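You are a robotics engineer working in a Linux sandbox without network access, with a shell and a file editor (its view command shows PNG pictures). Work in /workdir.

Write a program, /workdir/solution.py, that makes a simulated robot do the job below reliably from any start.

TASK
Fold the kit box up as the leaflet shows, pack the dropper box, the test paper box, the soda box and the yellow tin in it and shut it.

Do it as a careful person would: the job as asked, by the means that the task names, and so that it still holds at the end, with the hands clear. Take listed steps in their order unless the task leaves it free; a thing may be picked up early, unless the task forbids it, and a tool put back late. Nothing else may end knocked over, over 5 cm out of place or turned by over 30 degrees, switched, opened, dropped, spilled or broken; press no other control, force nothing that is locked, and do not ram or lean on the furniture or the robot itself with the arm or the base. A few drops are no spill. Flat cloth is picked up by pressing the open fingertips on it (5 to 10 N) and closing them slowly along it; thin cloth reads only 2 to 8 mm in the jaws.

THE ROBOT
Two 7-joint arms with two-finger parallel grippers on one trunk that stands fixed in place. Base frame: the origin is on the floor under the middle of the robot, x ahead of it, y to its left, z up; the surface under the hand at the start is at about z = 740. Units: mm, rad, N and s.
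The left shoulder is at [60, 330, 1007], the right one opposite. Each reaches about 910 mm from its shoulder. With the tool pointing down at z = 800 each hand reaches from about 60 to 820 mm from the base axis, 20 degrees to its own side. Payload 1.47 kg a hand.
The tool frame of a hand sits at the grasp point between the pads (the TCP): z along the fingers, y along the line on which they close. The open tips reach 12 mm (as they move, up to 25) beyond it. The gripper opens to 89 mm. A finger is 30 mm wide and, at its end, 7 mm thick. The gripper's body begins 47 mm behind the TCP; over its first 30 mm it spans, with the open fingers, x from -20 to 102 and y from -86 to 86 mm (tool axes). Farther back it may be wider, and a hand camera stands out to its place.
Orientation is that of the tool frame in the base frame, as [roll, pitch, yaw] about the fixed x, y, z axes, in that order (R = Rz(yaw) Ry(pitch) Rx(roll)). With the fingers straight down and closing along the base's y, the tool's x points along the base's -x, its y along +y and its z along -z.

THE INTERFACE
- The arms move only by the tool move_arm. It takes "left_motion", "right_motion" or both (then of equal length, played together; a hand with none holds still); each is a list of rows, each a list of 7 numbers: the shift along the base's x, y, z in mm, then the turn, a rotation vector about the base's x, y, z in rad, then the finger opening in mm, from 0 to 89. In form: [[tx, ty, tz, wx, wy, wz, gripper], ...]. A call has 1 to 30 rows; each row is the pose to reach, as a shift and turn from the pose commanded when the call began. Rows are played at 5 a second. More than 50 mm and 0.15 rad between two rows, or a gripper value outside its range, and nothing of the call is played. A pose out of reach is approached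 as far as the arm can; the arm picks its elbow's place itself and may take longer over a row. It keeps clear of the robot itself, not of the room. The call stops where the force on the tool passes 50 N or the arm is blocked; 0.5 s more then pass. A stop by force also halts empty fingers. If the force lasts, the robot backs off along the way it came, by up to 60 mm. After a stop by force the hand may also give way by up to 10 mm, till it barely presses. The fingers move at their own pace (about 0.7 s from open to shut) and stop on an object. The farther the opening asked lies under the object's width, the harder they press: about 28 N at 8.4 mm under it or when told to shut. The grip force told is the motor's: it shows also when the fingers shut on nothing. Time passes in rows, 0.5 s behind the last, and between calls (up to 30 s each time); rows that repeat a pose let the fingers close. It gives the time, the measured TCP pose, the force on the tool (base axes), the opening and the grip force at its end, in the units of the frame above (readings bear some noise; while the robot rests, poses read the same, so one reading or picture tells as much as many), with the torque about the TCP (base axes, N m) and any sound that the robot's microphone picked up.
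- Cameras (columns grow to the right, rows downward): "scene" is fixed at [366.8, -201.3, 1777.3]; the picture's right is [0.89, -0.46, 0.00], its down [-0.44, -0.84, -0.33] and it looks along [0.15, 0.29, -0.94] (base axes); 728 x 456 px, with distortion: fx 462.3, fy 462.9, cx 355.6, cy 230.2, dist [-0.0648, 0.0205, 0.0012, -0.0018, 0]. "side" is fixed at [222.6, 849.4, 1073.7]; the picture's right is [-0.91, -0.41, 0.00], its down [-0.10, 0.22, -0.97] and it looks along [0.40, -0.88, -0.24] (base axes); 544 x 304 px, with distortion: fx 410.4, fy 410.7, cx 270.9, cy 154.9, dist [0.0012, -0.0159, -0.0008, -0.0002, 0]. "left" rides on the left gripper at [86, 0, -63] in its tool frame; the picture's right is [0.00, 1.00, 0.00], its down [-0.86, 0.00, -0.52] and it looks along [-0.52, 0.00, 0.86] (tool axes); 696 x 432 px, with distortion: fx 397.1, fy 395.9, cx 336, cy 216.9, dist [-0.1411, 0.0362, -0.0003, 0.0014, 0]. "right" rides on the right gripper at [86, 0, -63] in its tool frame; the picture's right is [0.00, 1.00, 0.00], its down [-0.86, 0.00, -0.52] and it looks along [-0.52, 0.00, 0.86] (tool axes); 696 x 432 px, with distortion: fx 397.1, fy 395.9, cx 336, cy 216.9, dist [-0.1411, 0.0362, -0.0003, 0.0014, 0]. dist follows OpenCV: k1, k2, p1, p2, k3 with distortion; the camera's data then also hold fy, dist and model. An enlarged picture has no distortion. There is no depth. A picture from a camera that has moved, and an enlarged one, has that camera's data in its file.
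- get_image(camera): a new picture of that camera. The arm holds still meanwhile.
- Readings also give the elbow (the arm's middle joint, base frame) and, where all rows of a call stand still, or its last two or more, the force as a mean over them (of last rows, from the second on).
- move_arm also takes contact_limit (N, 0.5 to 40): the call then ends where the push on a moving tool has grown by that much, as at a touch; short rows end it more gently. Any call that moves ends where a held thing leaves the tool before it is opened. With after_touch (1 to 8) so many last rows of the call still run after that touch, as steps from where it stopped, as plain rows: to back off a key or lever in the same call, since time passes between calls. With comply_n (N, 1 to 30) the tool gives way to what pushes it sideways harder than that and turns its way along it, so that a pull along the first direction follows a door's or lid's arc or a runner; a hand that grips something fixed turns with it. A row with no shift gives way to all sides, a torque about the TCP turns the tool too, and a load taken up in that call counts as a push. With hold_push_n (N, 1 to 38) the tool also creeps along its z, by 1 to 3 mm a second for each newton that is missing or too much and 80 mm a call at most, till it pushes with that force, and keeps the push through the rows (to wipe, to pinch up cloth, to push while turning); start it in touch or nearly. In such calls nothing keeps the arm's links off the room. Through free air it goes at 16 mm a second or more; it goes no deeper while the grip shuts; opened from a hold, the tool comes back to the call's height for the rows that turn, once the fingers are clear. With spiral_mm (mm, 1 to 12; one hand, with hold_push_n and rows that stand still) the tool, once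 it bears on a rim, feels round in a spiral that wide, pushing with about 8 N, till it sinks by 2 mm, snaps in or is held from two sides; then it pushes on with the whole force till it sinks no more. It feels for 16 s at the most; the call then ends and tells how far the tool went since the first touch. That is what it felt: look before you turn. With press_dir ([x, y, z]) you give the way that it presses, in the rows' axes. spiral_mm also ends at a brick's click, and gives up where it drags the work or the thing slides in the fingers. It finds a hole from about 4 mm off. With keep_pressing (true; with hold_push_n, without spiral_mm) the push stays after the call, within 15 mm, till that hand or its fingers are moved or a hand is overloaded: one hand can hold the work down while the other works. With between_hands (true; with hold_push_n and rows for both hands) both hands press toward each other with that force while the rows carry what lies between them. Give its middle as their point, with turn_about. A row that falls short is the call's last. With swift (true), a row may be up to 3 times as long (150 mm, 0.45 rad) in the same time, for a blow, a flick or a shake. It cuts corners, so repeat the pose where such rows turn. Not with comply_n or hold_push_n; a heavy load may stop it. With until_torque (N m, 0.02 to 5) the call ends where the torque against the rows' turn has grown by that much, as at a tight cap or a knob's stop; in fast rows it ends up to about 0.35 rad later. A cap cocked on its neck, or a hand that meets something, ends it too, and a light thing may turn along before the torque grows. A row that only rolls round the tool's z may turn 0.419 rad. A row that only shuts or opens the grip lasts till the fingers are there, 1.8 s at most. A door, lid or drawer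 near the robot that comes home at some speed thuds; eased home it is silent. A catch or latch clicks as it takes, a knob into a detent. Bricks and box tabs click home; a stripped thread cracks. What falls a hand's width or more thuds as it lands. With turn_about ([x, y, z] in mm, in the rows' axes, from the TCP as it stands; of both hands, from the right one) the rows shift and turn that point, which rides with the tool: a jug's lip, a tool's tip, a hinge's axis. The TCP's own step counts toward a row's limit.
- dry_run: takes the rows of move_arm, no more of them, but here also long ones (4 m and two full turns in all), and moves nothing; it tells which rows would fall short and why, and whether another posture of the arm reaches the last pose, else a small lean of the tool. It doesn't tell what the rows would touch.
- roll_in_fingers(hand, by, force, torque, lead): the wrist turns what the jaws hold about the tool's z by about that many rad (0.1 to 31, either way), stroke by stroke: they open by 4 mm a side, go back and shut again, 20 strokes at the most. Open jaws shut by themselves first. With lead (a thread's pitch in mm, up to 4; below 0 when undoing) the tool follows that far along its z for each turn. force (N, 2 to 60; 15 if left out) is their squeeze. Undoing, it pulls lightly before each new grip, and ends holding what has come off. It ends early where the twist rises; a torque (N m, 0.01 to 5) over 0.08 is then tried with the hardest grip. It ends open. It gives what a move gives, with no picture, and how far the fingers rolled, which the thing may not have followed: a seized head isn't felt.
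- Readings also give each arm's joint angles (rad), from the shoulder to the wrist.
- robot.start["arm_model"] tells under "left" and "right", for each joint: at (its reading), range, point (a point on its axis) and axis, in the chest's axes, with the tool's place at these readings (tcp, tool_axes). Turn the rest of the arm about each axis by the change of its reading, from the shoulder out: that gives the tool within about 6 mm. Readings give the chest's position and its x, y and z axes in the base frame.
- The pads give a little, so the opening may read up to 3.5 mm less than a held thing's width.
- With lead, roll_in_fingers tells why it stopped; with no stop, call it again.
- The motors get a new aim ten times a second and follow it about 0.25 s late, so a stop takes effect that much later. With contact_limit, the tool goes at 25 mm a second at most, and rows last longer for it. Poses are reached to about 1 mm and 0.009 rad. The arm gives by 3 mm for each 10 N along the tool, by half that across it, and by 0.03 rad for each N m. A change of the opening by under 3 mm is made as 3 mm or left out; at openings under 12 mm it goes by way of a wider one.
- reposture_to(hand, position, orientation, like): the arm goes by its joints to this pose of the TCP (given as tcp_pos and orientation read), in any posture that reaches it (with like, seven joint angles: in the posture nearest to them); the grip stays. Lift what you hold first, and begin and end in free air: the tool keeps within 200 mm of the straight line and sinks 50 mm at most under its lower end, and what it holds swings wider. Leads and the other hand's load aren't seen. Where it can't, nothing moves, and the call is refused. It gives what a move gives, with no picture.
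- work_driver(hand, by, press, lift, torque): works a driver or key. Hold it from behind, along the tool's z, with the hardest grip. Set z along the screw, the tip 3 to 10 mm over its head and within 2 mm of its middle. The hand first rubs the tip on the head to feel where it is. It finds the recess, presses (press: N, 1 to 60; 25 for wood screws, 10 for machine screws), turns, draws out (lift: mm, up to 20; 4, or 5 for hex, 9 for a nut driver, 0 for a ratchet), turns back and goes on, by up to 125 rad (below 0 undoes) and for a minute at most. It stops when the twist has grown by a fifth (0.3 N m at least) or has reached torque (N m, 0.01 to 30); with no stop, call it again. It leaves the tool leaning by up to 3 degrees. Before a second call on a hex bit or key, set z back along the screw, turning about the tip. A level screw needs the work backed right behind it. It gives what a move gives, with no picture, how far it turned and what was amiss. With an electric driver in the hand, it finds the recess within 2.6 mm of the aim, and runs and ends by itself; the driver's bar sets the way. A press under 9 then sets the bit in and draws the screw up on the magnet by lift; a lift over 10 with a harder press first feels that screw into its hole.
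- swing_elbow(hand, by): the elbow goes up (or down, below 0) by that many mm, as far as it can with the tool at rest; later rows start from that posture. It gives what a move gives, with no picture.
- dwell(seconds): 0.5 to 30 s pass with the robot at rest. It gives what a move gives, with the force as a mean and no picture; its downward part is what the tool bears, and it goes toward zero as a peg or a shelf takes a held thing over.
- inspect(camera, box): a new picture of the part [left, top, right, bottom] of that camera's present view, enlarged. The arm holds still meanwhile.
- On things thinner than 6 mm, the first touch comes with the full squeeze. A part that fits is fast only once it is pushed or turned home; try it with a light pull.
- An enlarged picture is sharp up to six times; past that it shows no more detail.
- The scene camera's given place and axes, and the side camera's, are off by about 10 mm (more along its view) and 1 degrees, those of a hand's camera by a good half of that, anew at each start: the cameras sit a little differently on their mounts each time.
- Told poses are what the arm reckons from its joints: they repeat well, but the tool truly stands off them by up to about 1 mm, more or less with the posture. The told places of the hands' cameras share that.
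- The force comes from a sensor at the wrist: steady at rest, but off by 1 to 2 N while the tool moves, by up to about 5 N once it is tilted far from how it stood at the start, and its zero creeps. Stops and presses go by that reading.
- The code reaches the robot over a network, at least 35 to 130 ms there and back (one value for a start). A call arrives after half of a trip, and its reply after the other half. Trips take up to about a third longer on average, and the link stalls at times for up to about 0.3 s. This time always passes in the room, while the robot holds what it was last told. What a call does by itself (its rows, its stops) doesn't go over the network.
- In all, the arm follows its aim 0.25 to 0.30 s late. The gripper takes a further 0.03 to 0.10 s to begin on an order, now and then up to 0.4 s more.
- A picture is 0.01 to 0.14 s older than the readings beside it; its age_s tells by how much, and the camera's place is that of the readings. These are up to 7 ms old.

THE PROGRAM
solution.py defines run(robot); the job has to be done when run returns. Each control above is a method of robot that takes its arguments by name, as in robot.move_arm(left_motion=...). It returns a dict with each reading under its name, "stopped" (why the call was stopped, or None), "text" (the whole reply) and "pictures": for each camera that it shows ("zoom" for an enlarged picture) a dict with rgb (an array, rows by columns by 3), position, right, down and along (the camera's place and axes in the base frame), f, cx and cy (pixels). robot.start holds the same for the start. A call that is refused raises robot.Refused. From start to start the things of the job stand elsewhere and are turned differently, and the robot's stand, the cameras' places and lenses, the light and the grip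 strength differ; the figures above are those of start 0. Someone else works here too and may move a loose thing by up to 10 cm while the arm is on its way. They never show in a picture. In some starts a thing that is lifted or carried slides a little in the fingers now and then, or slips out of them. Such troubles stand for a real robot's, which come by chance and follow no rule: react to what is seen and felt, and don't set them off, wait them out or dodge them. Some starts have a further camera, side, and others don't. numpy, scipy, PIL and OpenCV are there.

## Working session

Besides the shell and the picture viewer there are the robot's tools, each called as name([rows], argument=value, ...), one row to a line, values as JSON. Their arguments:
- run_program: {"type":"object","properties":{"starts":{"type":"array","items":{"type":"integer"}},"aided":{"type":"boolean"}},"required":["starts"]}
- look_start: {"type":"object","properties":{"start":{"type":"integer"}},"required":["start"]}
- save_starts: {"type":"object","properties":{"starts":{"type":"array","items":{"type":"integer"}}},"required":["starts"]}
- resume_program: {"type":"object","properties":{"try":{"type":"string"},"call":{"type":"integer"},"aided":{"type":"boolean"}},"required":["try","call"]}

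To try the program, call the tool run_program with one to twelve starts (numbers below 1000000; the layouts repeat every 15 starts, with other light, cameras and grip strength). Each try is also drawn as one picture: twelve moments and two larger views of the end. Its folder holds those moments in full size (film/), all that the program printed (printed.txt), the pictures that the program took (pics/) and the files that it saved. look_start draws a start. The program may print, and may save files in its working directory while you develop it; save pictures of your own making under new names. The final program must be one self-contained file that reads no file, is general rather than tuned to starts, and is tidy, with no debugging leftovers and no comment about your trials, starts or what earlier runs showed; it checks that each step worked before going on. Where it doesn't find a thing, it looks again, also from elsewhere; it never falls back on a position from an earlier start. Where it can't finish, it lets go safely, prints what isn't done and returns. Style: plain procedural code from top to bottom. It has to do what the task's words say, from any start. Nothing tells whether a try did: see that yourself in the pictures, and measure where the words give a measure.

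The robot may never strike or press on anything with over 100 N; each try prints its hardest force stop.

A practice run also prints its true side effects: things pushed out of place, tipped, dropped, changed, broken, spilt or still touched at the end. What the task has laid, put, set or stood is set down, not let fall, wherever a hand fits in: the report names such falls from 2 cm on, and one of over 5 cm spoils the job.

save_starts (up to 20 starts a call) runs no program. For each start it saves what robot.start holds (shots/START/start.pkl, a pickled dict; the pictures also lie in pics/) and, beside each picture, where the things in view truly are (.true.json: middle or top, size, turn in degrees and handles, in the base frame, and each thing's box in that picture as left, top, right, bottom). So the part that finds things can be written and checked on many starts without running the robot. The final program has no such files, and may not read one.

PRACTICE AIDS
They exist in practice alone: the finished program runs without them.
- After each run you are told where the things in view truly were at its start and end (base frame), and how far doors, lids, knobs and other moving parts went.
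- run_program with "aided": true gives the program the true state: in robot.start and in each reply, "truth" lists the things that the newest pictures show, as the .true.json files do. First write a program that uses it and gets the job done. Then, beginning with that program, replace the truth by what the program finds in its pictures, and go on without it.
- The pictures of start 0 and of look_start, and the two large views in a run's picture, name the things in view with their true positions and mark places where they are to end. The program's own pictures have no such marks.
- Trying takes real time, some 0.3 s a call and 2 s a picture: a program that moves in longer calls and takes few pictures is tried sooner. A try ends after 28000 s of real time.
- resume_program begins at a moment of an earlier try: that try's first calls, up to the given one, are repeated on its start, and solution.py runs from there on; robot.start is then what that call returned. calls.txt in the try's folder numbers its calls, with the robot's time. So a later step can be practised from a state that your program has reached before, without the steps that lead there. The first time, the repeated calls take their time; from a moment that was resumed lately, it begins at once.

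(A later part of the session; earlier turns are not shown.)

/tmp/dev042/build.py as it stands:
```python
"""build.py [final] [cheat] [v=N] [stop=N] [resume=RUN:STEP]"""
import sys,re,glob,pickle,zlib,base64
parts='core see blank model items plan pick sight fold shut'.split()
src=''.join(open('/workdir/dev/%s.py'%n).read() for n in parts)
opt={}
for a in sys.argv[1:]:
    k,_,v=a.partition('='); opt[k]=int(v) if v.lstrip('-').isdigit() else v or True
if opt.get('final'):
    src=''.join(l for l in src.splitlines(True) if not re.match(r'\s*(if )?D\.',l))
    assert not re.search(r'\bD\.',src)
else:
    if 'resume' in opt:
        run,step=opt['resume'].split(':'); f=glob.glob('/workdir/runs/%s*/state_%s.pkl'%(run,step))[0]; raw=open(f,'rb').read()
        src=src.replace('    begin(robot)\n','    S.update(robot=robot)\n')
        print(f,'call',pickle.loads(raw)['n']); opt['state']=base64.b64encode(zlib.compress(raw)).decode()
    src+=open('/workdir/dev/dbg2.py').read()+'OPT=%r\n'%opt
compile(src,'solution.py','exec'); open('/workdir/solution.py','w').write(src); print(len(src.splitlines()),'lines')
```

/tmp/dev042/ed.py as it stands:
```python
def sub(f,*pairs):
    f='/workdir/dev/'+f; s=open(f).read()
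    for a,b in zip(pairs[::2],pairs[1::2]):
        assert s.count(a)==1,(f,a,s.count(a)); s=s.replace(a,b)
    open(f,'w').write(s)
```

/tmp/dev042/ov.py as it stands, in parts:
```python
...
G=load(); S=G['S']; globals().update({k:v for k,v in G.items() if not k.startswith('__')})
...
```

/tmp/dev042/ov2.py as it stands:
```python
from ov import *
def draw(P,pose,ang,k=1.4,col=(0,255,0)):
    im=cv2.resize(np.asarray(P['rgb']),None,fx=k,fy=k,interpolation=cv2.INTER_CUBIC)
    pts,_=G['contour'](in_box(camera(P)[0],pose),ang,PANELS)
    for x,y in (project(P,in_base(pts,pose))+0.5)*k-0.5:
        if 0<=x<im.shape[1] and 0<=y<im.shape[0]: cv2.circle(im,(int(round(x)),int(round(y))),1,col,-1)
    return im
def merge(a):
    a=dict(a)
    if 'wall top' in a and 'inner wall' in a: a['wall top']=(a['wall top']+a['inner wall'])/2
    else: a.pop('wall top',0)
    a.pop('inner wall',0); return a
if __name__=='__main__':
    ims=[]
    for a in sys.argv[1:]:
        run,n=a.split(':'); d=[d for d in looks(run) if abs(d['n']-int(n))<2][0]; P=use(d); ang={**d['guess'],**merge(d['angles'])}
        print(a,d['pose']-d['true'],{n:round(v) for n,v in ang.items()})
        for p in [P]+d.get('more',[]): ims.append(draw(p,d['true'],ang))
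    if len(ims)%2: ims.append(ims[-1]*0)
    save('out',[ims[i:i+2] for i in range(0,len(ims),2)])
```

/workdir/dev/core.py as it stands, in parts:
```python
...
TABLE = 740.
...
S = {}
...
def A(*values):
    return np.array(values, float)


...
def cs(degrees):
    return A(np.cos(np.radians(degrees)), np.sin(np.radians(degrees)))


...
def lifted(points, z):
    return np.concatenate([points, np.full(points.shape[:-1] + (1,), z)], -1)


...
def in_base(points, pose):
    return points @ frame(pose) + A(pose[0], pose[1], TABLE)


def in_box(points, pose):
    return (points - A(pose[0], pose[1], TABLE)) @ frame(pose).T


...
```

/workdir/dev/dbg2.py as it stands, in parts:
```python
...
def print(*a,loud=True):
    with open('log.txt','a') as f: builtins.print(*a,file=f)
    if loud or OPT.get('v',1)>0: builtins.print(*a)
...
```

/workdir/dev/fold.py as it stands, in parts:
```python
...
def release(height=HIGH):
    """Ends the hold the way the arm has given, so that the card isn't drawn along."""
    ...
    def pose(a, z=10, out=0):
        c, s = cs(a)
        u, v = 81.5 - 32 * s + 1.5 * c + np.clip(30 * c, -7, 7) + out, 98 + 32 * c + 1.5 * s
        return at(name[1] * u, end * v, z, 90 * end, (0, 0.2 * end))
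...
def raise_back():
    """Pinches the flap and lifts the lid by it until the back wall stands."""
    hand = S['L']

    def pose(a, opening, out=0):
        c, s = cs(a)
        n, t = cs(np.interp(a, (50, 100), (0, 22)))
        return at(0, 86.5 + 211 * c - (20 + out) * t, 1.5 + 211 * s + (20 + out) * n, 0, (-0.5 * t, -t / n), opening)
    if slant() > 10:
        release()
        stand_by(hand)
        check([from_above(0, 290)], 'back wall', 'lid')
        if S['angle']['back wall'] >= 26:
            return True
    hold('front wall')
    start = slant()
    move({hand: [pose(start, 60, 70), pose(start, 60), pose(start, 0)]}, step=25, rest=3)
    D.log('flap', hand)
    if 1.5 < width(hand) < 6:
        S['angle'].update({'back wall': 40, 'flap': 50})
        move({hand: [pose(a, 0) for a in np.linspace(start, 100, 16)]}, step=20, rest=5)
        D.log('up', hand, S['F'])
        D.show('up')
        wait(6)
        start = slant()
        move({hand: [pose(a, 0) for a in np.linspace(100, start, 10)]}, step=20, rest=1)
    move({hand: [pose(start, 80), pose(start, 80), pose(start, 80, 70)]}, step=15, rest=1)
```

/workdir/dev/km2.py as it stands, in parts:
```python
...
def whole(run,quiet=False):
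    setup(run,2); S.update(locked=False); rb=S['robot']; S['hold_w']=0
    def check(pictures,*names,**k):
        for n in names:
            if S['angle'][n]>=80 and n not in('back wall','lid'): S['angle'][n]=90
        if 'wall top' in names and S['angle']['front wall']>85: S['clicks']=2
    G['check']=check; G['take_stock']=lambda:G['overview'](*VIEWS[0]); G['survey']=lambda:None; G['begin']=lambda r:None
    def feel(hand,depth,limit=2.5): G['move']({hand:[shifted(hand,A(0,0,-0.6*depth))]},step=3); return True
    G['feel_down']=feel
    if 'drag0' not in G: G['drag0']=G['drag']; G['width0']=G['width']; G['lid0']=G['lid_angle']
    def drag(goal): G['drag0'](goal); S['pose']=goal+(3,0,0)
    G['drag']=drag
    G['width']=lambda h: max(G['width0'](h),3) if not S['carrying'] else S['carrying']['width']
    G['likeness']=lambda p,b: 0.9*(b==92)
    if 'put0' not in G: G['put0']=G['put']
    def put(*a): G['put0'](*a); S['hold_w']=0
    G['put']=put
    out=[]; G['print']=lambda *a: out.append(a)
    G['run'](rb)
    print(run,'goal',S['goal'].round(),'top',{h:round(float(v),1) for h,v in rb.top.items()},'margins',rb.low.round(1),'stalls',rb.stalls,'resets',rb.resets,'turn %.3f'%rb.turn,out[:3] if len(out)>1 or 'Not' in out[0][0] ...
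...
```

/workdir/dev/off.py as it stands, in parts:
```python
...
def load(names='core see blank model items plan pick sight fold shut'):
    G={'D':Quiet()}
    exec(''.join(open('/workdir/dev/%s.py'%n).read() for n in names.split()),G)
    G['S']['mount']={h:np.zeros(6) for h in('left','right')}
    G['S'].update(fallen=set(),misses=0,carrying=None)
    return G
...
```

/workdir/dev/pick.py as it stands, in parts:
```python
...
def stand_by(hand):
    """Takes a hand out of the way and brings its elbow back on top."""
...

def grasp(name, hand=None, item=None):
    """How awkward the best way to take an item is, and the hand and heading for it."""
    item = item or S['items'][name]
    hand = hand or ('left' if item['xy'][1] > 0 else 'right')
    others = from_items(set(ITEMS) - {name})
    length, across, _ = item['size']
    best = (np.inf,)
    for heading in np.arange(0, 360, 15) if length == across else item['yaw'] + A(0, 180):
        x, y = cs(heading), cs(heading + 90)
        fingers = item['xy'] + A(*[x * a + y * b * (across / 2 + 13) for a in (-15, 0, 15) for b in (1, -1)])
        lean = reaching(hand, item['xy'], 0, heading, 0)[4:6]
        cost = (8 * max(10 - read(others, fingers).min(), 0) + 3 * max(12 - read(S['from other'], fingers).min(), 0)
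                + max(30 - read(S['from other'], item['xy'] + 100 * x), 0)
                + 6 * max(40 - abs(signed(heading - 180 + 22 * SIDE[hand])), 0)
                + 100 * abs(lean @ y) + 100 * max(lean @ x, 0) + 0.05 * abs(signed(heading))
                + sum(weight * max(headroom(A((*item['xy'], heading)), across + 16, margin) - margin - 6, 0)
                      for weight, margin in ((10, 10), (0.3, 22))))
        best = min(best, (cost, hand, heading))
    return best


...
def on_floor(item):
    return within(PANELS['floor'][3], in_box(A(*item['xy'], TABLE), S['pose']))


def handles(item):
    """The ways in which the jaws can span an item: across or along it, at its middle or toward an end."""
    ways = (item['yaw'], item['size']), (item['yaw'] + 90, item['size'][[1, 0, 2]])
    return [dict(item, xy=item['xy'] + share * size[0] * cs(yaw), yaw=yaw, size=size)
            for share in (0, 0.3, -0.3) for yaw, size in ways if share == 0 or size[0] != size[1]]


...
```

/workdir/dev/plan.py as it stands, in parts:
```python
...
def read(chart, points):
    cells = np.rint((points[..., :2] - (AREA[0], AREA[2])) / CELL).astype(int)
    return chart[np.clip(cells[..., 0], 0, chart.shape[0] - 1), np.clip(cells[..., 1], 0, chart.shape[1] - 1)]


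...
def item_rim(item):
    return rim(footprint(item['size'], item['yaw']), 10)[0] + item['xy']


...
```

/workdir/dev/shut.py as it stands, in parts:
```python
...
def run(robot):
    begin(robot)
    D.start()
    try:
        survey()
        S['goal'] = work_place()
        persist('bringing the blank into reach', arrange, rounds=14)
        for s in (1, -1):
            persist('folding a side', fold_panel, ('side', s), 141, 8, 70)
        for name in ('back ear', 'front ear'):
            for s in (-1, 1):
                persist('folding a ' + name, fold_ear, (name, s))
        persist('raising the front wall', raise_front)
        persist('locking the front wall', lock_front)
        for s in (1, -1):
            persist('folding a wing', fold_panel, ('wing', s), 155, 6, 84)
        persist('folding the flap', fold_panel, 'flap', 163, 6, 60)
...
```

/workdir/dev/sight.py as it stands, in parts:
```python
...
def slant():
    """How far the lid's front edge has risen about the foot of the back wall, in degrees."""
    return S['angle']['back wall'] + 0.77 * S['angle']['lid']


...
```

```bash
cd /workdir/dev; python3 - <<'EOF'
from ed import sub
sub('fold.py',
'''    if slant() > 10:
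        release()
        stand_by(hand)
''','''    if slant() > 10:
        stand_by(hand)
''',
'''pose(start, 80), pose(start, 80), pose(start, 80, 70)]}, step=15, rest=1)
''','''pose(start, 80), pose(start, 80), pose(start, 80, 70)]}, step=15, rest=1)
    release()
''')
sub('shut.py',"('side', s), 141, 8, 70","('side', s), 143, 8, 70")
EOF
python3 build.py aided v=0 drop=1; timeout 550 python3 -u km2.py 540 0.6 044_start45 044_start54 043_start30 2>&1 | cut -c1-260; sed -n '/^def nudge/,/^def put/p' pick.py
```

```text
1683 lines
Traceback (most recent call last):
  File "/workdir/dev/km2.py", line 30, in <module>
    for run in sys.argv[3:]: whole(run)
                             ~~~~~^^^^^
  File "/workdir/dev/km2.py", line 26, in whole
    G['run'](rb)
    ~~~~~~~~^^^^
  File "<string>", line 1548, in run
  File "<string>", line 1522, in persist
  File "<string>", line 1386, in pack
  File "<string>", line 1386, in <lambda>
AttributeError: 'set' object has no attribute 'get'
def nudge(name):
    """Brings an item to lie flat and free. By turns it lifts it out onto the table and draws it by its top toward free room."""
    hand, xy = grasp(name)[1], S['items'][name]['xy']
    rise(hand, 190)
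    move({hand: [view(*xy, 300, 0, -0.6)]}, rest=3)
    item = sighting(look(hand), name, around(xy, 120), 0.8)
    D.item(name, item, 'above', 0)
    item = S['items'][name] = item if item['score'] >= SEEN else S['items'][name]
    others, upright = from_items(set(ITEMS) - {name}), item['size'][2] > 42

    def room(shift):
        outline = item_rim(item) + shift
        u, v, _ = in_box(lifted(outline, TABLE), S['pose']).T
        walls = 78 - np.maximum(abs(u), abs(v)) if on_floor(item) else np.maximum(abs(u) - 83, abs(v - 90) - 180) / 2.5
        return min(walls.min(), read(others, outline).min() + 8, read(S['from rim'], outline).min(), 30) - 0.05 * np.hypot(*shift)
    shifts = product(item['yaw'] + (A(90, 270) if upright else np.arange(0, 360, 30)), (40,) if upright else (16, 28, 40))
    shift = max((far * cs(angle) for angle, far in shifts), key=room)
    away = min(item['xy'] - raised_rims(70)[:, :2], key=np.linalg.norm, default=A(999, 0))
    beside_lid = np.linalg.norm(away) < 75 and not on_floor(item)
    travel(hand, item['xy'], 100, np.degrees(np.arctan2(*away[::-1])) if beside_lid else grasp(name, hand)[2],
           0, 0.35 * beside_lid)
    felt = move({hand: [shifted(hand, A(0, 0, 12 - tip(hand)[2]))]}, step=3, contact_limit=3)
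    D.say('nudge', felt, tip(hand), shift, item['size'])
    top = tip(hand)[2]
    raised = top > item['size'][2] + 12
    if felt and not upright and (raised or on_floor(item)) and S['misses'] % 2:
        if not raised:
            item = S['items'][name] = min(handles(item), key=lambda handle: grasp(name, hand, handle)[0] // 60)
        seize(name, hand, max(top - 20, min(top - 3, 36)), 20, 16 if raised else 10)
        item['size'] = item['size'] + (50, 0, 0)
        put(*parking(name, from_blank(S['pose'])), 0)
    elif felt:
        move({hand: [S['aim'][hand]] * 3 + [shifted(hand, A(*shift + 4 * unit(shift), 0))]}, step=3, rest=3, hold_push_n=4, press_dir=DOWN)
        item['xy'] = item['xy'] + shift
    item['score'] = 0
    rebase(hand)
    rise(hand, 120)


def take(name):
    """Takes an item up and tells whether it could; one that is askew or hemmed in is nudged instead."""
    cost, hand, _ = grasp(name)
    item = S['items'][name]
    S['misses'] += 1
    if item['score'] < SURE or item['size'][2] > 42 or cost > 350 or S['misses'] > 2:
        nudge(name)
    else:
        seize(name, hand, item['size'][2])
    S['misses'] = 0
    return bool(S['carrying'])


def put(xy, yaw, floor):
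```

```bash
cd /workdir/dev; python3 - <<'EOF'
from ed import sub
sub('km2.py',"S.update(locked=False);","S.update(locked=False,fallen={},swung=False);")
sub('pick.py',"yaw=yaw, size=size)\n            for share","yaw=yaw, size=size, score=0)\n            for share")
EOF
python3 build.py aided v=0 drop=1; timeout 550 python3 -u km2.py 540 0.6 044_start45 044_start54 043_start30 2>&1 | cut -c1-260
cat > th.py <<'EOF'
from ov2 import *
import pickle
for run,name,uv,yaw,size in (('044_start35','test paper box',(-5.4,-47.9),332,(60,36,19)),('044_start37','dropper box',(-16.3,-58.4),0,(85,20,30)),('044_start48','test paper box',(58.8,-35.5),274,(60,19,36)),('044_start49','yellow tin',(41,-3),0,(46,46,19))):
    st=pickle.load(open('/workdir/runs/%s/state_15.pkl'%run,'rb')); S.update(st)
    item=S['items'][name]=dict(xy=in_base(A(*uv,0),S['pose'])[:2],yaw=yaw,size=A(*size),score=0.9)
    print(run,[ (in_box(A(*h['xy'],740),S['pose'])[:2].round().tolist(),h['size'][1],round(G['grasp'](name,None,h)[0])) for h in G['handles'](item)])
EOF
python3 th.py
```

```text
1683 lines
044_start45 goal [506.  81. 180.] top {'left': 1.1, 'right': 1.3} margins [1.8 1.  1.9 0.4 2.  1.6 0.4] stalls 0 resets 2 turn 0.144 
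044_start54 goal [ 554. -113.    0.] top {'left': 0.7, 'right': 2.5} margins [0.6 1.  0.8 0.6 2.  1.3 0.5] stalls 0 resets 1 turn 0.143 
043_start30 goal [506.  81. 180.] top {'left': 1.6, 'right': 1.2} margins [1.4 1.  1.4 0.4 1.9 1.6 0.5] stalls 0 resets 2 turn 0.144 
044_start35 [([-5.0, -48.0], np.float64(36.0), 453), ([-5.0, -48.0], np.float64(60.0), 454), ([10.0, -39.0], np.float64(36.0), 453), ([-0.0, -57.0], np.float64(60.0), 454), ([-21.0, -57.0], np.float64(36.0), 453), ([-11.0, -38.0], np.float64(60.0), 454)]
044_start37 [([-16.0, -58.0], np.float64(20.0), 451), ([-16.0, -58.0], np.float64(85.0), 456), ([9.0, -56.0], np.float64(20.0), 451), ([-16.0, -64.0], np.float64(85.0), 456), ([-42.0, -61.0], np.float64(20.0), 451), ([-17.0, -52.0], np.float64(85.0), 456)]
044_start48 [([59.0, -35.0], np.float64(19.0), 437), ([59.0, -35.0], np.float64(60.0), 452), ([60.0, -53.0], np.float64(19.0), 456), ([64.0, -35.0], np.float64(60.0), 452), ([57.0, -18.0], np.float64(19.0), 437), ([53.0, -36.0], np.float64(60.0), 452)]
044_start49 [([41.0, -3.0], np.float64(46.0), 0), ([41.0, -3.0], np.float64(46.0), 0)]
```

```bash
cd /workdir/dev; python3 - <<'EOF'
from ed import sub
sub('pick.py',
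'''def grasp(name, hand=None, item=None):
    """How awkward the best way to take an item is, and the hand and heading for it."""
    item = item or S['items'][name]
''','''def finger_spots(item, heading):
    """Where the fingers' backs come down beside an item."""
    out = item['size'][1] / 2 + 13
    return item['xy'] + A(*product((-15, 0, 15), (out, -out))) @ A(cs(heading), cs(heading + 90))


def grasp(name, hand=None):
    """How awkward the best way to take an item is, and the hand and heading for it."""
    item = S['items'][name]
''',
'''        x, y = cs(heading), cs(heading + 90)
        fingers = item['xy'] + A(*[x * a + y * b * (across / 2 + 13) for a in (-15, 0, 15) for b in (1, -1)])
''','''        x, y, fingers = cs(heading), cs(heading + 90), finger_spots(item, heading)
''',
'''    def room(shift):
        outline = item_rim(item) + shift
        u, v, _ = in_box(lifted(outline, TABLE), S['pose']).T
''','''    def room(points):
        u, v, _ = in_box(lifted(points, TABLE), S['pose']).T
''',
'''        return min(walls.min(), read(others, outline).min() + 8, read(S['from rim'], outline).min(), 30) - 0.05 * np.hypot(*shift)
''','''        return min(walls.min(), read(others, points).min() + 8, read(S['from rim'], points).min(), 30)
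''',
"for angle, far in shifts), key=room)","for angle, far in shifts), key=lambda d: room(item_rim(item) + d) - 0.05 * np.hypot(*d))",
"min(handles(item), key=lambda handle: grasp(name, hand, handle)[0] // 60)","max(handles(item), key=lambda handle: min(room(finger_spots(handle, handle['yaw'])), 10))")
EOF
python3 build.py aided v=0 drop=1; timeout 550 python3 -u km2.py 540 0.6 044_start45 2>&1 | cut -c1-260
cat > th.py <<'EOF'
from ov2 import *
import pickle
for run,name,uv,yaw,size in (('044_start35','test paper box',(-5.4,-47.9),332,(60,36,19)),('044_start37','dropper box',(-16.3,-58.4),0,(85,20,30)),('044_start48','test paper box',(58.8,-35.5),274,(60,19,36)),('044_start49','yellow tin',(41,-3),0,(46,46,19))):
    st=pickle.load(open('/workdir/runs/%s/state_15.pkl'%run,'rb')); S.update(st); S['fallen']={name:1}
    item=S['items'][name]=dict(xy=in_base(A(*uv,0),S['pose'])[:2],yaw=yaw,size=A(*size),score=0.9)
    def room(p):
        u,v,_=in_box(lifted(p,740.),S['pose']).T; return (78-np.maximum(abs(u),abs(v))).min()
    print(run,[ (in_box(A(*h['xy'],740),S['pose'])[:2].round().tolist(),int(h['size'][1]),round(room(G['finger_spots'](h,h['yaw'])))) for h in G['handles'](item)])
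EOF
python3 th.py
```

```text
1687 lines
044_start45 goal [506.  81. 180.] top {'left': 1.1, 'right': 1.3} margins [1.8 1.  1.9 0.4 2.  1.6 0.4] stalls 0 resets 2 turn 0.144 
044_start35 [([-5.0, -48.0], 36, -4), ([-5.0, -48.0], 60, -4), ([10.0, -39.0], 36, 4), ([-0.0, -57.0], 60, -13), ([-21.0, -57.0], 36, -13), ([-11.0, -38.0], 60, 6)]
044_start37 [([-16.0, -58.0], 20, -5), ([-16.0, -58.0], 85, 0), ([9.0, -56.0], 20, -2), ([-16.0, -64.0], 85, -6), ([-42.0, -61.0], 20, -7), ([-17.0, -52.0], 85, 5)]
044_start48 [([59.0, -35.0], 19, -5), ([59.0, -35.0], 60, -2), ([60.0, -53.0], 19, -6), ([64.0, -35.0], 60, -5), ([57.0, -18.0], 19, -3), ([53.0, -36.0], 60, -2)]
044_start49 [([41.0, -3.0], 46, 22), ([41.0, -3.0], 46, 1)]
```

```bash
cd /workdir/dev; python3 - <<'EOF'
from ed import sub
sub('pick.py',
'''def finger_spots(item, heading):
    """Where the fingers' backs come down beside an item."""
    out = item['size'][1] / 2 + 13
    return item['xy'] + A(*product((-15, 0, 15), (out, -out))) @ A(cs(heading), cs(heading + 90))


def grasp(name, hand=None):
    """How awkward the best way to take an item is, and the hand and heading for it."""
    item = S['items'][name]
''','''def grasp(name, hand=None, item=None):
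    """How awkward the best way to take an item is, and the hand and heading for it."""
    item = item or S['items'][name]
''',
'''        x, y, fingers = cs(heading), cs(heading + 90), finger_spots(item, heading)
''','''        x, y = cs(heading), cs(heading + 90)
        fingers = item['xy'] + A(*[x * a + y * b * (across / 2 + 13) for a in (-15, 0, 15) for b in (1, -1)])
        walls = np.where(on_floor(item), 80 - abs(in_box(lifted(fingers, TABLE), S['pose'])).max(), 99)
''',
'''        cost = (8 * max(10 - read(others, fingers).min(), 0) + 3 * max(12 - read(S['from other'], fingers).min(), 0)
''','''        cost = (8 * max(10 - min(read(others, fingers).min(), walls), 0) + 3 * max(12 - read(S['from other'], fingers).min(), 0)
''',
'''    def room(points):
        u, v, _ = in_box(lifted(points, TABLE), S['pose']).T
''','''    def room(shift):
        outline = item_rim(item) + shift
        u, v, _ = in_box(lifted(outline, TABLE), S['pose']).T
''',
'''        return min(walls.min(), read(others, points).min() + 8, read(S['from rim'], points).min(), 30)
''','''        return min(walls.min(), read(others, outline).min() + 8, read(S['from rim'], outline).min(), 30) - 0.05 * np.hypot(*shift)
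''',
"for angle, far in shifts), key=lambda d: room(item_rim(item) + d) - 0.05 * np.hypot(*d))","for angle, far in shifts), key=room)",
"max(handles(item), key=lambda handle: min(room(finger_spots(handle, handle['yaw'])), 10))","min(handles(item), key=lambda handle: grasp(name, hand, handle)[0] // 20)")
sub('pick.py',"walls = np.where(on_floor(item), 80 - abs(in_box(lifted(fingers, TABLE), S['pose'])).max(), 99)","walls = 80 - abs(in_box(lifted(fingers, TABLE), S['pose'])).max() if on_floor(item) else 99")
EOF
python3 build.py aided v=0 drop=1; timeout 550 python3 -u km2.py 540 0.6 044_start45 2>&1 | cut -c1-260
cat > th.py <<'EOF'
from ov2 import *
import pickle
for run,name,uv,yaw,size in (('044_start35','test paper box',(-5.4,-47.9),332,(60,36,19)),('044_start37','dropper box',(-16.3,-58.4),0,(85,20,30)),('044_start48','test paper box',(58.8,-35.5),274,(60,19,36)),('044_start49','yellow tin',(55,-3),0,(46,46,19))):
    st=pickle.load(open('/workdir/runs/%s/state_15.pkl'%run,'rb')); S.update(st); S['fallen']={name:1}
    item=S['items'][name]=dict(xy=in_base(A(*uv,0),S['pose'])[:2],yaw=yaw,size=A(*size),score=0.9)
    print(run,[ (in_box(A(*h['xy'],740),S['pose'])[:2].round().tolist(),int(h['size'][1]),round(G['grasp'](name,None,h)[0]),int(G['grasp'](name,None,h)[2])) for h in G['handles'](item)])
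EOF
python3 th.py
```

```text
1684 lines
044_start45 goal [506.  81. 180.] top {'left': 1.1, 'right': 1.3} margins [1.8 1.  1.9 0.4 2.  1.6 0.4] stalls 0 resets 2 turn 0.144 
044_start35 [([-5.0, -48.0], 36, 551, 332), ([-5.0, -48.0], 60, 549, 422), ([10.0, -39.0], 36, 481, 332), ([-0.0, -57.0], 60, 625, 422), ([-21.0, -57.0], 36, 621, 332), ([-11.0, -38.0], 60, 473, 422)]
044_start37 [([-16.0, -58.0], 20, 552, 0), ([-16.0, -58.0], 85, 520, 90), ([9.0, -56.0], 20, 535, 0), ([-16.0, -64.0], 85, 568, 90), ([-42.0, -61.0], 20, 569, 0), ([-17.0, -52.0], 85, 483, 90)]
044_start48 [([59.0, -35.0], 19, 537, 274), ([59.0, -35.0], 60, 529, 364), ([60.0, -53.0], 19, 569, 274), ([64.0, -35.0], 60, 557, 364), ([57.0, -18.0], 19, 524, 274), ([53.0, -36.0], 60, 533, 364)]
044_start49 [([55.0, -3.0], 46, 15, 0), ([55.0, -3.0], 46, 15, 0)]
```

run_program(starts=[45,54,61,62,63,65,66,68,70,71,73,74], aided=true)

```text
start 45: the program ran to its end; ended at 1192 s after 617 calls; force stops 0; side effects: none; picture: runs/045_start45/film.png
truly, at the start (base frame, mm): kit box middle [609.0, 100.0, 741.0], turned 164.0 degrees; dropper box middle [558.0, -312.0, 750.0], turned -155.0 degrees; kit box inside top [609.0, 98.0, 743.0], turned 164.0 degrees; test paper box middle [485.0, 311.0, 749.0], turned -23.0 degrees; soda box middle [737.0, -159.0, 750.0], turned 178.0 degrees; yellow tin middle [592.0, 348.0, 749.0], turned 76.0 degrees; kit box right lid wing middle [457.0, -85.0, 741.0], turned to 0.0 degrees (shut 90.0, open 0.0); kit box lid flap middle [521.0, -205.0, 741.0], turned to 0.0 degrees (shut 90.0, open 0.0); kit box lid middle [549.0, -108.0, 741.0], turned to 0.0 degrees (shut 90.0, open 0.0); kit box right side middle [508.0, 129.0, 741.0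], turned to 0.0 degrees (shut 90.0, open 0.0); kit box right front ear middle [539.0, 237.0, 741.0], turned to -0.0 degrees (shut 90.0, open 0.0); kit box right back ear middle [478.0, 23.0, 741.0], turned to 0.0 degrees (shut 90.0, open 0.0); kit box back wall middle [579.0, -7.0, 741.0], turned to -0.0 degrees (shut 90.0, open 0.0); kit box left lid wing middle [640.0, -138.0, 741.0], turned to 0.0 degrees (shut 90.0, open 0.0); kit box front wall middle [640.0, 206.0, 741.0], turned to -0.0 degrees (shut 90.0, open 0.0); kit box wall top middle [648.0, 232.0, 741.0], turned to -0.0 degrees (shut 90.0, open 0.0)
truly, at the end (base frame, mm): kit box middle [493.0, 80.0, 741.0], turned -178.0 degrees; kit box inside top [493.0, 78.0, 743.0], turned -178.0 degrees; peg pot middle [610.0, 491.0, 760.0], turned -90.0 degrees; clothes peg middle [495.0, 506.0, 745.0], turned -70.0 degrees; silica gel tin middle [495.0, -561.0, 746.0], turned -90.0 degrees; crucible shelf middle [610.0, -561.0, 754.0], turned -20.0 degrees; small crucible middle [510.0, -641.0, 754.0], turned -90.0 degrees; kit box wall top middle [490.0, 163.0, 789.0], turned to 91.1 degrees (shut 90.0, open 0.0); kit box front wall middle [490.0, 166.0, 766.0], turned to 89.4 degrees (shut 90.0, open 0.0); kit box inner wall middle [490.0, 159.0, 766.0], turned to 88.1 degrees (shut 90.0, open 0.0); kit box lid flap middle [490.0, 155.0, 765.0], turned to 85.7 degrees (shut 90.0, open 0.0); desiccator lid middle [760.0, -571.0, 765.0], turned -90.0 degrees; small crucible middle [510.0, -711.0, 754.0], turned -90.0 degrees; desiccator bowl middle [660.0, -701.0, 770.0], turned -90.0 degrees; kit box lid middle [493.0, 72.0, 787.0], turned to 94.0 degrees (shut 90.0, open 0.0); kit box left side middle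 [574.0, 82.0, 766.0], turned to 89.5 degrees (shut 90.0, open 0.0)
truly, parts that move: kit box right lid wing turns from 90 (shut) to 0 (open) degrees: 0 at the start, -0.1 to 152 on the way, 89.4 at the end; kit box lid flap turns from 90 (shut) to 0 (open) degrees: 0 at the start, -0.1 to 162.7 on the way, 85.7 at the end; kit box lid turns from 90 (shut) to 0 (open) degrees: 0 at the start, -0.4 to 94 on the way, 94 at the end; kit box right side turns from 90 (shut) to 0 (open) degrees: 0 at the start, -0.2 to 139.3 on the way, 89.5 at the end; kit box right front ear turns from 90 (shut) to 0 (open) degrees: -0 at the start, -9.9 to 147.2 on the way, 89.6 at the end; kit box right back ear turns from 90 (shut) to 0 (open) degrees: 0 at the start, -9.8 to 151.6 on the way, 89.5 at the end; kit box back wall turns from 90 (shut) to 0 (open) degrees: -0 at the start, -0.2 to 90.5 on the way, 87.5 at the end; kit box left lid wing turns from 90 (shut) to 0 (open) degrees: 0 at the start, 0 to 154.7 on the way, 90.5 at the end
   DROP dropper box 49 30 -> [39.  24.5 35. ]
packing: dropped for practice
The kit box is folded, packed and shut.

start 54: the program ran to its end; ended at 1064 s after 572 calls; force stops 0; side effects: none; picture: runs/045_start54/film.png
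truly, at the start (base frame, mm): kit box middle [634.0, -110.0, 741.0], turned 23.0 degrees; dropper box middle [526.0, -351.0, 750.0], turned 16.0 degrees; kit box inside top [633.0, -108.0, 743.0], turned 23.0 degrees; test paper box middle [513.0, 282.0, 749.0], turned -94.0 degrees; soda box middle [625.0, -375.0, 750.0], turned 28.0 degrees; yellow tin middle [603.0, 304.0, 749.0], turned -110.0 degrees; kit box left lid wing middle [459.0, 53.0, 741.0], turned to 0.0 degrees (shut 90.0, open 0.0); kit box lid middle [548.0, 89.0, 741.0], turned to -0.0 degrees (shut 90.0, open 0.0); kit box lid flap middle [508.0, 181.0, 741.0], turned to 0.0 degrees (shut 90.0, open 0.0); kit box left back ear middle [493.0, -51.0, 741.0], turned to 0.0 degrees (shut 90.0, open 0.0); kit box left side middle [537.0, -152.0, 741.0], turned to 0.0 degrees (shut 90.0, open 0.0); kit box back wall middle [590.0, -8.0, 741.0], turned to -0.0 degrees (shut 90.0, open 0.0); kit box right lid wing middle [634.0, 129.0, 741.0], turned to 0.0 degrees (shut 90.0, open 0.0); kit box left front ear middle [582.0, -255.0, 741.0], turned to -0.0 degrees (shut 90.0, open 0.0); kit box right back ear middle [687.0, 33.0, 741.0], turned to 0.0 degrees (shut 90.0, open 0.0); kit box front wall middle [678.0, -211.0, 741.0], turned to -0.0 degrees (shut 90.0, open 0.0)
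truly, at the end (base frame, mm): kit box middle [550.0, -119.0, 741.0], turned 0.0 degrees; dropper box middle [525.0, -84.0, 753.0], turned 0.0 degrees; kit box inside top [550.0, -118.0, 743.0], turned 0.0 degrees; test paper box middle [519.0, -141.0, 752.0], turned -1.0 degrees; soda box middle [585.0, -140.0, 753.0], turned 0.0 degrees; yellow tin middle [595.0, -80.0, 752.0], turned -110.0 degrees; clothes peg middle [545.0, 506.0, 745.0], turned -70.0 degrees; peg pot middle [660.0, 491.0, 760.0], turned -90.0 degrees; silica gel tin middle [545.0, -561.0, 746.0], turned -90.0 degrees; kit box wall top middle [550.0, -203.0, 789.0], turned to 90.8 degrees (shut 90.0, open 0.0); crucible shelf middle [660.0, -561.0, 754.0], turned -20.0 degrees; kit box front wall middle [550.0, -206.0, 766.0], turned to 89.4 degrees (shut 90.0, open 0.0); kit box inner wall middle [550.0, -199.0, 766.0], turned to 88.3 degrees (shut 90.0, open 0.0); kit box right front ear middle [602.0, -203.0, 766.0], turned to 89.6 degrees (shut 90.0, open 0.0); kit box lid flap middle [550.0, -195.0, 765.0], turned to 85.6 degrees (shut 90.0, open 0.0); kit box lid middle [550.0, -112.0, 787.0], turned to 94.1 degrees (shut 90.0, open 0.0)
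truly, parts that move: kit box left lid wing turns from 90 (shut) to 0 (open) degrees: 0 at the start, 0 to 152.8 on the way, 89.8 at the end; kit box lid turns from 90 (shut) to 0 (open) degrees: -0 at the start, -0.3 to 94.1 on the way, 94.1 at the end; kit box lid flap turns from 90 (shut) to 0 (open) degrees: 0 at the start, -0.1 to 161.7 on the way, 85.6 at the end; kit box left back ear turns from 90 (shut) to 0 (open) degrees: 0 at the start, -9.8 to 152.6 on the way, 89.7 at the end; kit box left side turns from 90 (shut) to 0 (open) degrees: 0 at the start, -0.1 to 139.2 on the way, 89.5 at the end; kit box back wall turns from 90 (shut) to 0 (open) degrees: -0 at the start, -0.2 to 90.5 on the way, 87.6 at the end; kit box right lid wing turns from 90 (shut) to 0 (open) degrees: 0 at the start, 0 to 154.2 on the way, 90.2 at the end; kit box left front ear turns from 90 (shut) to 0 (open) degrees: -0 at the start, -9.8 to 149.4 on the way, 89.6 at the end
   DROP dropper box -7 -90 -> [ -10.6 -129.3   10. ]
packing: dropped for practice
The kit box is folded, packed and shut.

start 61: the program ran to its end; ended at 1250 s after 636 calls; force stops 0; side effects: none; picture: runs/045_start61/film.png
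truly, at the start (base frame, mm): kit box middle [567.0, 30.0, 741.0], turned -21.0 degrees; dropper box middle [487.0, -230.0, 750.0], turned 58.0 degrees; kit box inside top [568.0, 32.0, 743.0], turned -21.0 degrees; test paper box middle [530.0, 385.0, 749.0], turned -45.0 degrees; soda box middle [735.0, -245.0, 750.0], turned 71.0 degrees; yellow tin middle [730.0, 427.0, 749.0], turned 12.0 degrees; kit box left lid wing middle [558.0, 270.0, 741.0], turned to 0.0 degrees (shut 90.0, open 0.0); kit box left back ear middle [509.0, 172.0, 741.0], turned to 0.0 degrees (shut 90.0, open 0.0); kit box left front ear middle [428.0, -36.0, 741.0], turned to -0.0 degrees (shut 90.0, open 0.0); kit box inner wall middle [507.0, -123.0, 741.0], turned to 0.0 degrees (shut 90.0, open 0.0); kit box wall top middle [517.0, -98.0, 741.0], turned to -0.0 degrees (shut 90.0, open 0.0); kit box lid middle [646.0, 232.0, 741.0], turned to 0.0 degrees (shut 90.0, open 0.0); kit box front wall middle [527.0, -73.0, 741.0], turned to -0.0 degrees (shut 90.0, open 0.0); kit box left side middle [469.0, 69.0, 741.0], turned to 0.0 degrees (shut 90.0, open 0.0); kit box back wall middle [608.0, 134.0, 741.0], turned to -0.0 degrees (shut 90.0, open 0.0); kit box lid flap middle [683.0, 326.0, 741.0], turned to 0.0 degrees (shut 90.0, open 0.0)
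truly, at the end (base frame, mm): kit box middle [618.0, -75.0, 741.0], turned -1.0 degrees; dropper box middle [593.0, -38.0, 758.0], turned 0.0 degrees; kit box inside top [618.0, -73.0, 743.0], turned -1.0 degrees; test paper box middle [584.0, -97.0, 752.0], turned 0.0 degrees; soda box middle [652.0, -95.0, 753.0], turned 0.0 degrees; yellow tin middle [662.0, -35.0, 752.0], turned 10.0 degrees; silica gel tin middle [495.0, -461.0, 746.0], turned -90.0 degrees; crucible shelf middle [610.0, -461.0, 754.0], turned -20.0 degrees; small crucible middle [510.0, -541.0, 754.0], turned -90.0 degrees; peg pot middle [610.0, 591.0, 760.0], turned -90.0 degrees; small crucible middle [510.0, -611.0, 754.0], turned -90.0 degrees; clothes peg middle [495.0, 606.0, 745.0], turned -70.0 degrees; desiccator bowl middle [660.0, -601.0, 770.0], turned -90.0 degrees; desiccator lid middle [760.0, -471.0, 765.0], turned -90.0 degrees; kit box wall top middle [617.0, -158.0, 789.0], turned to 92.1 degrees (shut 90.0, open 0.0); kit box left front ear middle [565.0, -157.0, 766.0], turned to 89.6 degrees (shut 90.0, open 0.0)
truly, parts that move: kit box left lid wing turns from 90 (shut) to 0 (open) degrees: 0 at the start, 0 to 151.9 on the way, 89.3 at the end; kit box left back ear turns from 90 (shut) to 0 (open) degrees: 0 at the start, -8.8 to 153.2 on the way, 89.4 at the end; kit box left front ear turns from 90 (shut) to 0 (open) degrees: -0 at the start, -8.8 to 147.8 on the way, 89.6 at the end; kit box inner wall turns from 90 (shut) to 0 (open) degrees: 0 at the start, -0.4 to 109.6 on the way, 87.1 at the end; kit box wall top turns from 90 (shut) to 0 (open) degrees: -0 at the start, -0 to 98 on the way, 92.1 at the end; kit box lid turns from 90 (shut) to 0 (open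) degrees: 0 at the start, -1.6 to 93.8 on the way, 93.8 at the end; kit box front wall turns from 90 (shut) to 0 (open) degrees: -0 at the start, -0.1 to 90.5 on the way, 89.4 at the end; kit box left side turns from 90 (shut) to 0 (open) degrees: 0 at the start, -0.2 to 138.8 on the way, 89.4 at the end
   #387 stopped: stopped in row 8 (right hand): the held thing left the tool; the commanded pose is now the l[ 31.1 495.6 249. ] F[ 0.2  0.4 -0.1] r[-12.1  26.7  74.3] F[ 0.9 -0.4  0.2]
packing: stopped in row 8 (right hand): the held thing left the tool; the commanded pose is now the measured one
   #436 MISREAD [-112.7   -3.4    1.3]
packing: the box is not seen where it was
   #485 stopped: stopped in row 11 (left hand): the held thing left the tool; the commanded pose is now the l[149.1 315.3  91.7] F[0.2 0.3 0.1] r[ -72.4 -349.3  250.6] F[0.3 0.  0.2]
packing: stopped in row 11 (left hand): the held thing left the tool; the commanded pose is now the measured one
The kit box is folded, packed and shut.

start 62: the program ran to its end; ended at 1038 s after 550 calls; force stops 0; side effects: none; picture: runs/045_start62/film.png
truly, at the start (base frame, mm): kit box middle [500.0, 9.0, 741.0], turned 153.0 degrees; dropper box middle [622.0, -401.0, 750.0], turned -53.0 degrees; kit box inside top [499.0, 8.0, 743.0], turned 153.0 degrees; test paper box middle [538.0, 276.0, 749.0], turned 130.0 degrees; soda box middle [670.0, -293.0, 750.0], turned 52.0 degrees; yellow tin middle [722.0, 227.0, 749.0], turned -89.0 degrees; kit box right front ear middle [456.0, 157.0, 741.0], turned to -0.0 degrees (shut 90.0, open 0.0); kit box inner wall middle [574.0, 157.0, 741.0], turned to -0.0 degrees (shut 90.0, open 0.0); kit box wall top middle [562.0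, 133.0, 741.0], turned to -0.0 degrees (shut 90.0, open 0.0); kit box front wall middle [550.0, 108.0, 741.0], turned to -0.0 degrees (shut 90.0, open 0.0); kit box lid middle [403.0, -184.0, 741.0], turned to -0.0 degrees (shut 90.0, open 0.0); kit box left lid wing middle [486.0, -230.0, 741.0], turned to 0.0 degrees (shut 90.0, open 0.0); kit box back wall middle [450.0, -90.0, 741.0], turned to -0.0 degrees (shut 90.0, open 0.0); kit box right side middle [405.0, 57.0, 741.0], turned to 0.0 degrees (shut 90.0, open 0.0); kit box right lid wing middle [316.0, -144.0, 741.0], turned to 0.0 degrees (shut 90.0, open 0.0); kit box left back ear middle [544.0, -137.0, 741.0], turned to 0.0 degrees (shut 90.0, open 0.0)
truly, at the end (base frame, mm): kit box middle [453.0, 26.0, 741.0], turned -178.0 degrees; kit box inside top [453.0, 24.0, 743.0], turned -178.0 degrees; peg pot middle [560.0, 441.0, 760.0], turned -90.0 degrees; clothes peg middle [445.0, 456.0, 745.0], turned -70.0 degrees; crucible shelf middle [560.0, -611.0, 754.0], turned -20.0 degrees; desiccator lid middle [710.0, -621.0, 765.0], turned -90.0 degrees; kit box wall top middle [451.0, 109.0, 789.0], turned to 90.7 degrees (shut 90.0, open 0.0); kit box front wall middle [451.0, 113.0, 766.0], turned to 89.4 degrees (shut 90.0, open 0.0); kit box inner wall middle [451.0, 106.0, 766.0], turned to 88.4 degrees (shut 90.0, open 0.0); kit box lid flap middle [451.0, 101.0, 765.0], turned to 85.6 degrees (shut 90.0, open 0.0); desiccator bowl middle [610.0, -751.0, 770.0], turned -90.0 degrees; small crucible middle [460.0, -761.0, 754.0], turned -90.0 degrees; kit box back wall middle [455.0, -62.0, 766.0], turned to 87.5 degrees (shut 90.0, open 0.0); teal t-shirt middle [656.0, 771.0, 763.0], its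 own corners (two of the hem, then the upper outer ends) [[604.0, 766.0, 747.0], [605.0, 766.0, 741.0], [690.0, 724.0, 741.0], [578.0, 888.0, 743.0]], the middle of its top edge [696.0, 818.0, 743.0], 21% lying open
truly, parts that move: kit box right front ear turns from 90 (shut) to 0 (open) degrees: -0 at the start, -11.8 to 146.4 on the way, 89.6 at the end; kit box inner wall turns from 90 (shut) to 0 (open) degrees: -0 at the start, -0 to 109 on the way, 88.4 at the end; kit box wall top turns from 90 (shut) to 0 (open) degrees: -0 at the start, -0.1 to 97.7 on the way, 90.7 at the end; kit box front wall turns from 90 (shut) to 0 (open) degrees: -0 at the start, -0.1 to 90.3 on the way, 89.4 at the end; kit box lid turns from 90 (shut) to 0 (open) degrees: -0 at the start, -0.6 to 94.1 on the way, 94.1 at the end; kit box left lid wing turns from 90 (shut) to 0 (open) degrees: 0 at the start, 0 to 154.5 on the way, 90.5 at the end; kit box back wall turns from 90 (shut) to 0 (open) degrees: -0 at the start, -0.2 to 90.5 on the way, 87.5 at the end; kit box right side turns from 90 (shut) to 0 (open) degrees: 0 at the start, 0 to 140.2 on the way, 89.5 at the end
   #221 stopped: stopped in row 4 (left hand): the held thing left the tool; the commanded pose is now the  l[ -0.8 -70.1  41.8] F[ 1.2 -0.5  3.4] r[-1.1 35.3  9.1] F[-0.7 -1.2 27.2]
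   DROP dropper box 35 44 -> [35.4 44.2 13. ]
packing: dropped for practice
The kit box is folded, packed and shut.

start 63: the program ran to its end; ended at 1055 s after 553 calls; force stops 0; side effects: none; picture: runs/045_start63/film.png
truly, at the start (base frame, mm): kit box middle [546.0, -1.0, 741.0], turned 17.0 degrees; dropper box middle [813.0, -287.0, 750.0], turned 89.0 degrees; kit box inside top [545.0, 0.0, 743.0], turned 17.0 degrees; test paper box middle [657.0, 230.0, 749.0], turned 116.0 degrees; soda box middle [547.0, -315.0, 750.0], turned 31.0 degrees; yellow tin middle [630.0, 339.0, 749.0], turned -72.0 degrees; kit box left lid wing middle [391.0, 181.0, 741.0], turned to 0.0 degrees (shut 90.0, open 0.0); kit box lid middle [483.0, 206.0, 741.0], turned to -0.0 degrees (shut 90.0, open 0.0); kit box left back ear middle [413.0, 73.0, 741.0], turned to 0.0 degrees (shut 90.0, open 0.0); kit box back wall middle [514.0, 105.0, 741.0], turned to -0.0 degrees (shut 90.0, open 0.0); kit box lid flap middle [454.0, 302.0, 741.0], turned to 0.0 degrees (shut 90.0, open 0.0); kit box right lid wing middle [573.0, 236.0, 741.0], turned to 0.0 degrees (shut 90.0, open 0.0); kit box left front ear middle [477.0, -140.0, 741.0], turned to -0.0 degrees (shut 90.0, open 0.0); kit box right back ear middle [615.0, 135.0, 741.0], turned to 0.0 degrees (shut 90.0, open 0.0); kit box left side middle [445.0, -32.0, 741.0], turned to 0.0 degrees (shut 90.0, open 0.0); kit box inner wall middle [594.0, -159.0, 741.0], turned to 0.0 degrees (shut 90.0, open 0.0)
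truly, at the end (base frame, mm): kit box middle [503.0, -64.0, 741.0], turned 1.0 degrees; dropper box middle [477.0, -27.0, 753.0], turned 1.0 degrees; kit box inside top [503.0, -63.0, 743.0], turned 1.0 degrees; soda box middle [538.0, -84.0, 753.0], turned 1.0 degrees; yellow tin middle [546.0, -24.0, 752.0], turned -71.0 degrees; silica gel tin middle [495.0, -511.0, 746.0], turned -90.0 degrees; crucible shelf middle [610.0, -511.0, 754.0], turned -20.0 degrees; peg pot middle [610.0, 541.0, 760.0], turned -90.0 degrees; clothes peg middle [495.0, 556.0, 745.0], turned -70.0 degrees; small crucible middle [510.0, -591.0, 754.0], turned -90.0 degrees; desiccator lid middle [760.0, -521.0, 765.0], turned -90.0 degrees; kit box wall top middle [504.0, -148.0, 789.0], turned to 92.7 degrees (shut 90.0, open 0.0); kit box front wall middle [504.0, -151.0, 766.0], turned to 89.4 degrees (shut 90.0, open 0.0); kit box right front ear middle [557.0, -147.0, 766.0], turned to 89.6 degrees (shut 90.0, open 0.0); kit box inner wall middle [504.0, -144.0, 766.0], turned to 86.4 degrees (shut 90.0, open 0.0); kit box lid flap middle [504.0, -140.0, 765.0], turned to 85.4 degrees (shut 90.0, open 0.0)
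truly, parts that move: kit box left lid wing turns from 90 (shut) to 0 (open) degrees: 0 at the start, -0.2 to 152.2 on the way, 89.5 at the end; kit box lid turns from 90 (shut) to 0 (open) degrees: -0 at the start, -0.5 to 94.3 on the way, 94.3 at the end; kit box left back ear turns from 90 (shut) to 0 (open) degrees: 0 at the start, -8.7 to 153.5 on the way, 89.4 at the end; kit box back wall turns from 90 (shut) to 0 (open) degrees: -0 at the start, -0.2 to 90.5 on the way, 87.5 at the end; kit box lid flap turns from 90 (shut) to 0 (open) degrees: 0 at the start, -0.1 to 160.5 on the way, 85.4 at the end; kit box right lid wing turns from 90 (shut) to 0 (open) degrees: 0 at the start, 0 to 154 on the way, 90.2 at the end; kit box left front ear turns from 90 (shut) to 0 (open) degrees: -0 at the start, -8.8 to 148.6 on the way, 89.6 at the end; kit box right back ear turns from 90 (shut) to 0 (open) degrees: 0 at the start, -4.8 to 149.4 on the way, 89.4 at the end
bringing the blank into reach: the test paper box is not in the jaws
   DROP dropper box 59 34 -> [50.7 32.1 39. ]
packing: dropped for practice
The kit box is folded, packed and shut.

start 65: the program ran to its end; ended at 1000 s after 545 calls; force stops 0; side effects: none; picture: runs/045_start65/film.png
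truly, at the start (base frame, mm): kit box middle [631.0, 114.0, 741.0], turned -177.0 degrees; dropper box middle [666.0, -342.0, 750.0], turned -174.0 degrees; kit box inside top [631.0, 112.0, 743.0], turned -177.0 degrees; test paper box middle [488.0, 331.0, 749.0], turned -132.0 degrees; soda box middle [462.0, -425.0, 750.0], turned -86.0 degrees; yellow tin middle [768.0, 315.0, 749.0], turned -132.0 degrees; kit box right lid wing middle [545.0, -110.0, 741.0], turned to 0.0 degrees (shut 90.0, open 0.0); kit box right back ear middle [530.0, -1.0, 741.0], turned to 0.0 degrees (shut 90.0, open 0.0); kit box lid middle [641.0, -102.0, 741.0], turned to 0.0 degrees (shut 90.0, open 0.0); kit box lid flap middle [646.0, -203.0, 741.0], turned to 0.0 degrees (shut 90.0, open 0.0); kit box back wall middle [636.0, 3.0, 741.0], turned to -0.0 degrees (shut 90.0, open 0.0); kit box right side middle [525.0, 109.0, 741.0], turned to 0.0 degrees (shut 90.0, open 0.0); kit box right front ear middle [520.0, 221.0, 741.0], turned to -0.0 degrees (shut 90.0, open 0.0); kit box left lid wing middle [736.0, -101.0, 741.0], turned to 0.0 degrees (shut 90.0, open 0.0); kit box left back ear middle [741.0, 9.0, 741.0], turned to 0.0 degrees (shut 90.0, open 0.0); kit box front wall middle [625.0, 224.0, 741.0], turned to -0.0 degrees (shut 90.0, open 0.0)
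truly, at the end (base frame, mm): kit box middle [497.0, 65.0, 741.0], turned -180.0 degrees; kit box inside top [497.0, 63.0, 743.0], turned -180.0 degrees; peg pot middle [610.0, 491.0, 760.0], turned -90.0 degrees; clothes peg middle [495.0, 506.0, 745.0], turned -70.0 degrees; silica gel tin middle [495.0, -561.0, 746.0], turned -90.0 degrees; crucible shelf middle [610.0, -561.0, 754.0], turned -20.0 degrees; small crucible middle [510.0, -641.0, 754.0], turned -90.0 degrees; kit box wall top middle [496.0, 148.0, 789.0], turned to 92.4 degrees (shut 90.0, open 0.0); kit box front wall middle [496.0, 151.0, 766.0], turned to 89.4 degrees (shut 90.0, open 0.0); desiccator lid middle [760.0, -571.0, 765.0], turned -90.0 degrees; kit box inner wall middle [496.0, 144.0, 766.0], turned to 86.8 degrees (shut 90.0, open 0.0); kit box lid flap middle [496.0, 140.0, 764.0], turned to 85.2 degrees (shut 90.0, open 0.0); small crucible middle [510.0, -711.0, 754.0], turned -90.0 degrees; desiccator bowl middle [660.0, -701.0, 770.0], turned -90.0 degrees; kit box lid middle [497.0, 57.0, 787.0], turned to 94.4 degrees (shut 90.0, open 0.0); kit box left side middle [579.0, 65.0, 766.0], turned to 89.6 degrees (shut 90.0, open 0.0)
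truly, parts that move: kit box right lid wing turns from 90 (shut) to 0 (open) degrees: 0 at the start, -0.2 to 152.9 on the way, 89.7 at the end; kit box right back ear turns from 90 (shut) to 0 (open) degrees: 0 at the start, -8 to 150.1 on the way, 89.4 at the end; kit box lid turns from 90 (shut) to 0 (open) degrees: 0 at the start, -0.6 to 94.5 on the way, 94.4 at the end; kit box lid flap turns from 90 (shut) to 0 (open) degrees: 0 at the start, -0.2 to 162.8 on the way, 85.2 at the end; kit box back wall turns from 90 (shut) to 0 (open) degrees: -0 at the start, -0.2 to 90.5 on the way, 87.5 at the end; kit box right side turns from 90 (shut) to 0 (open) degrees: 0 at the start, -0.2 to 138.4 on the way, 89.6 at the end; kit box right front ear turns from 90 (shut) to 0 (open) degrees: -0 at the start, -8 to 147.7 on the way, 89.6 at the end; kit box left lid wing turns from 90 (shut) to 0 (open) degrees: 0 at the start, 0 to 151.9 on the way, 88.8 at the end
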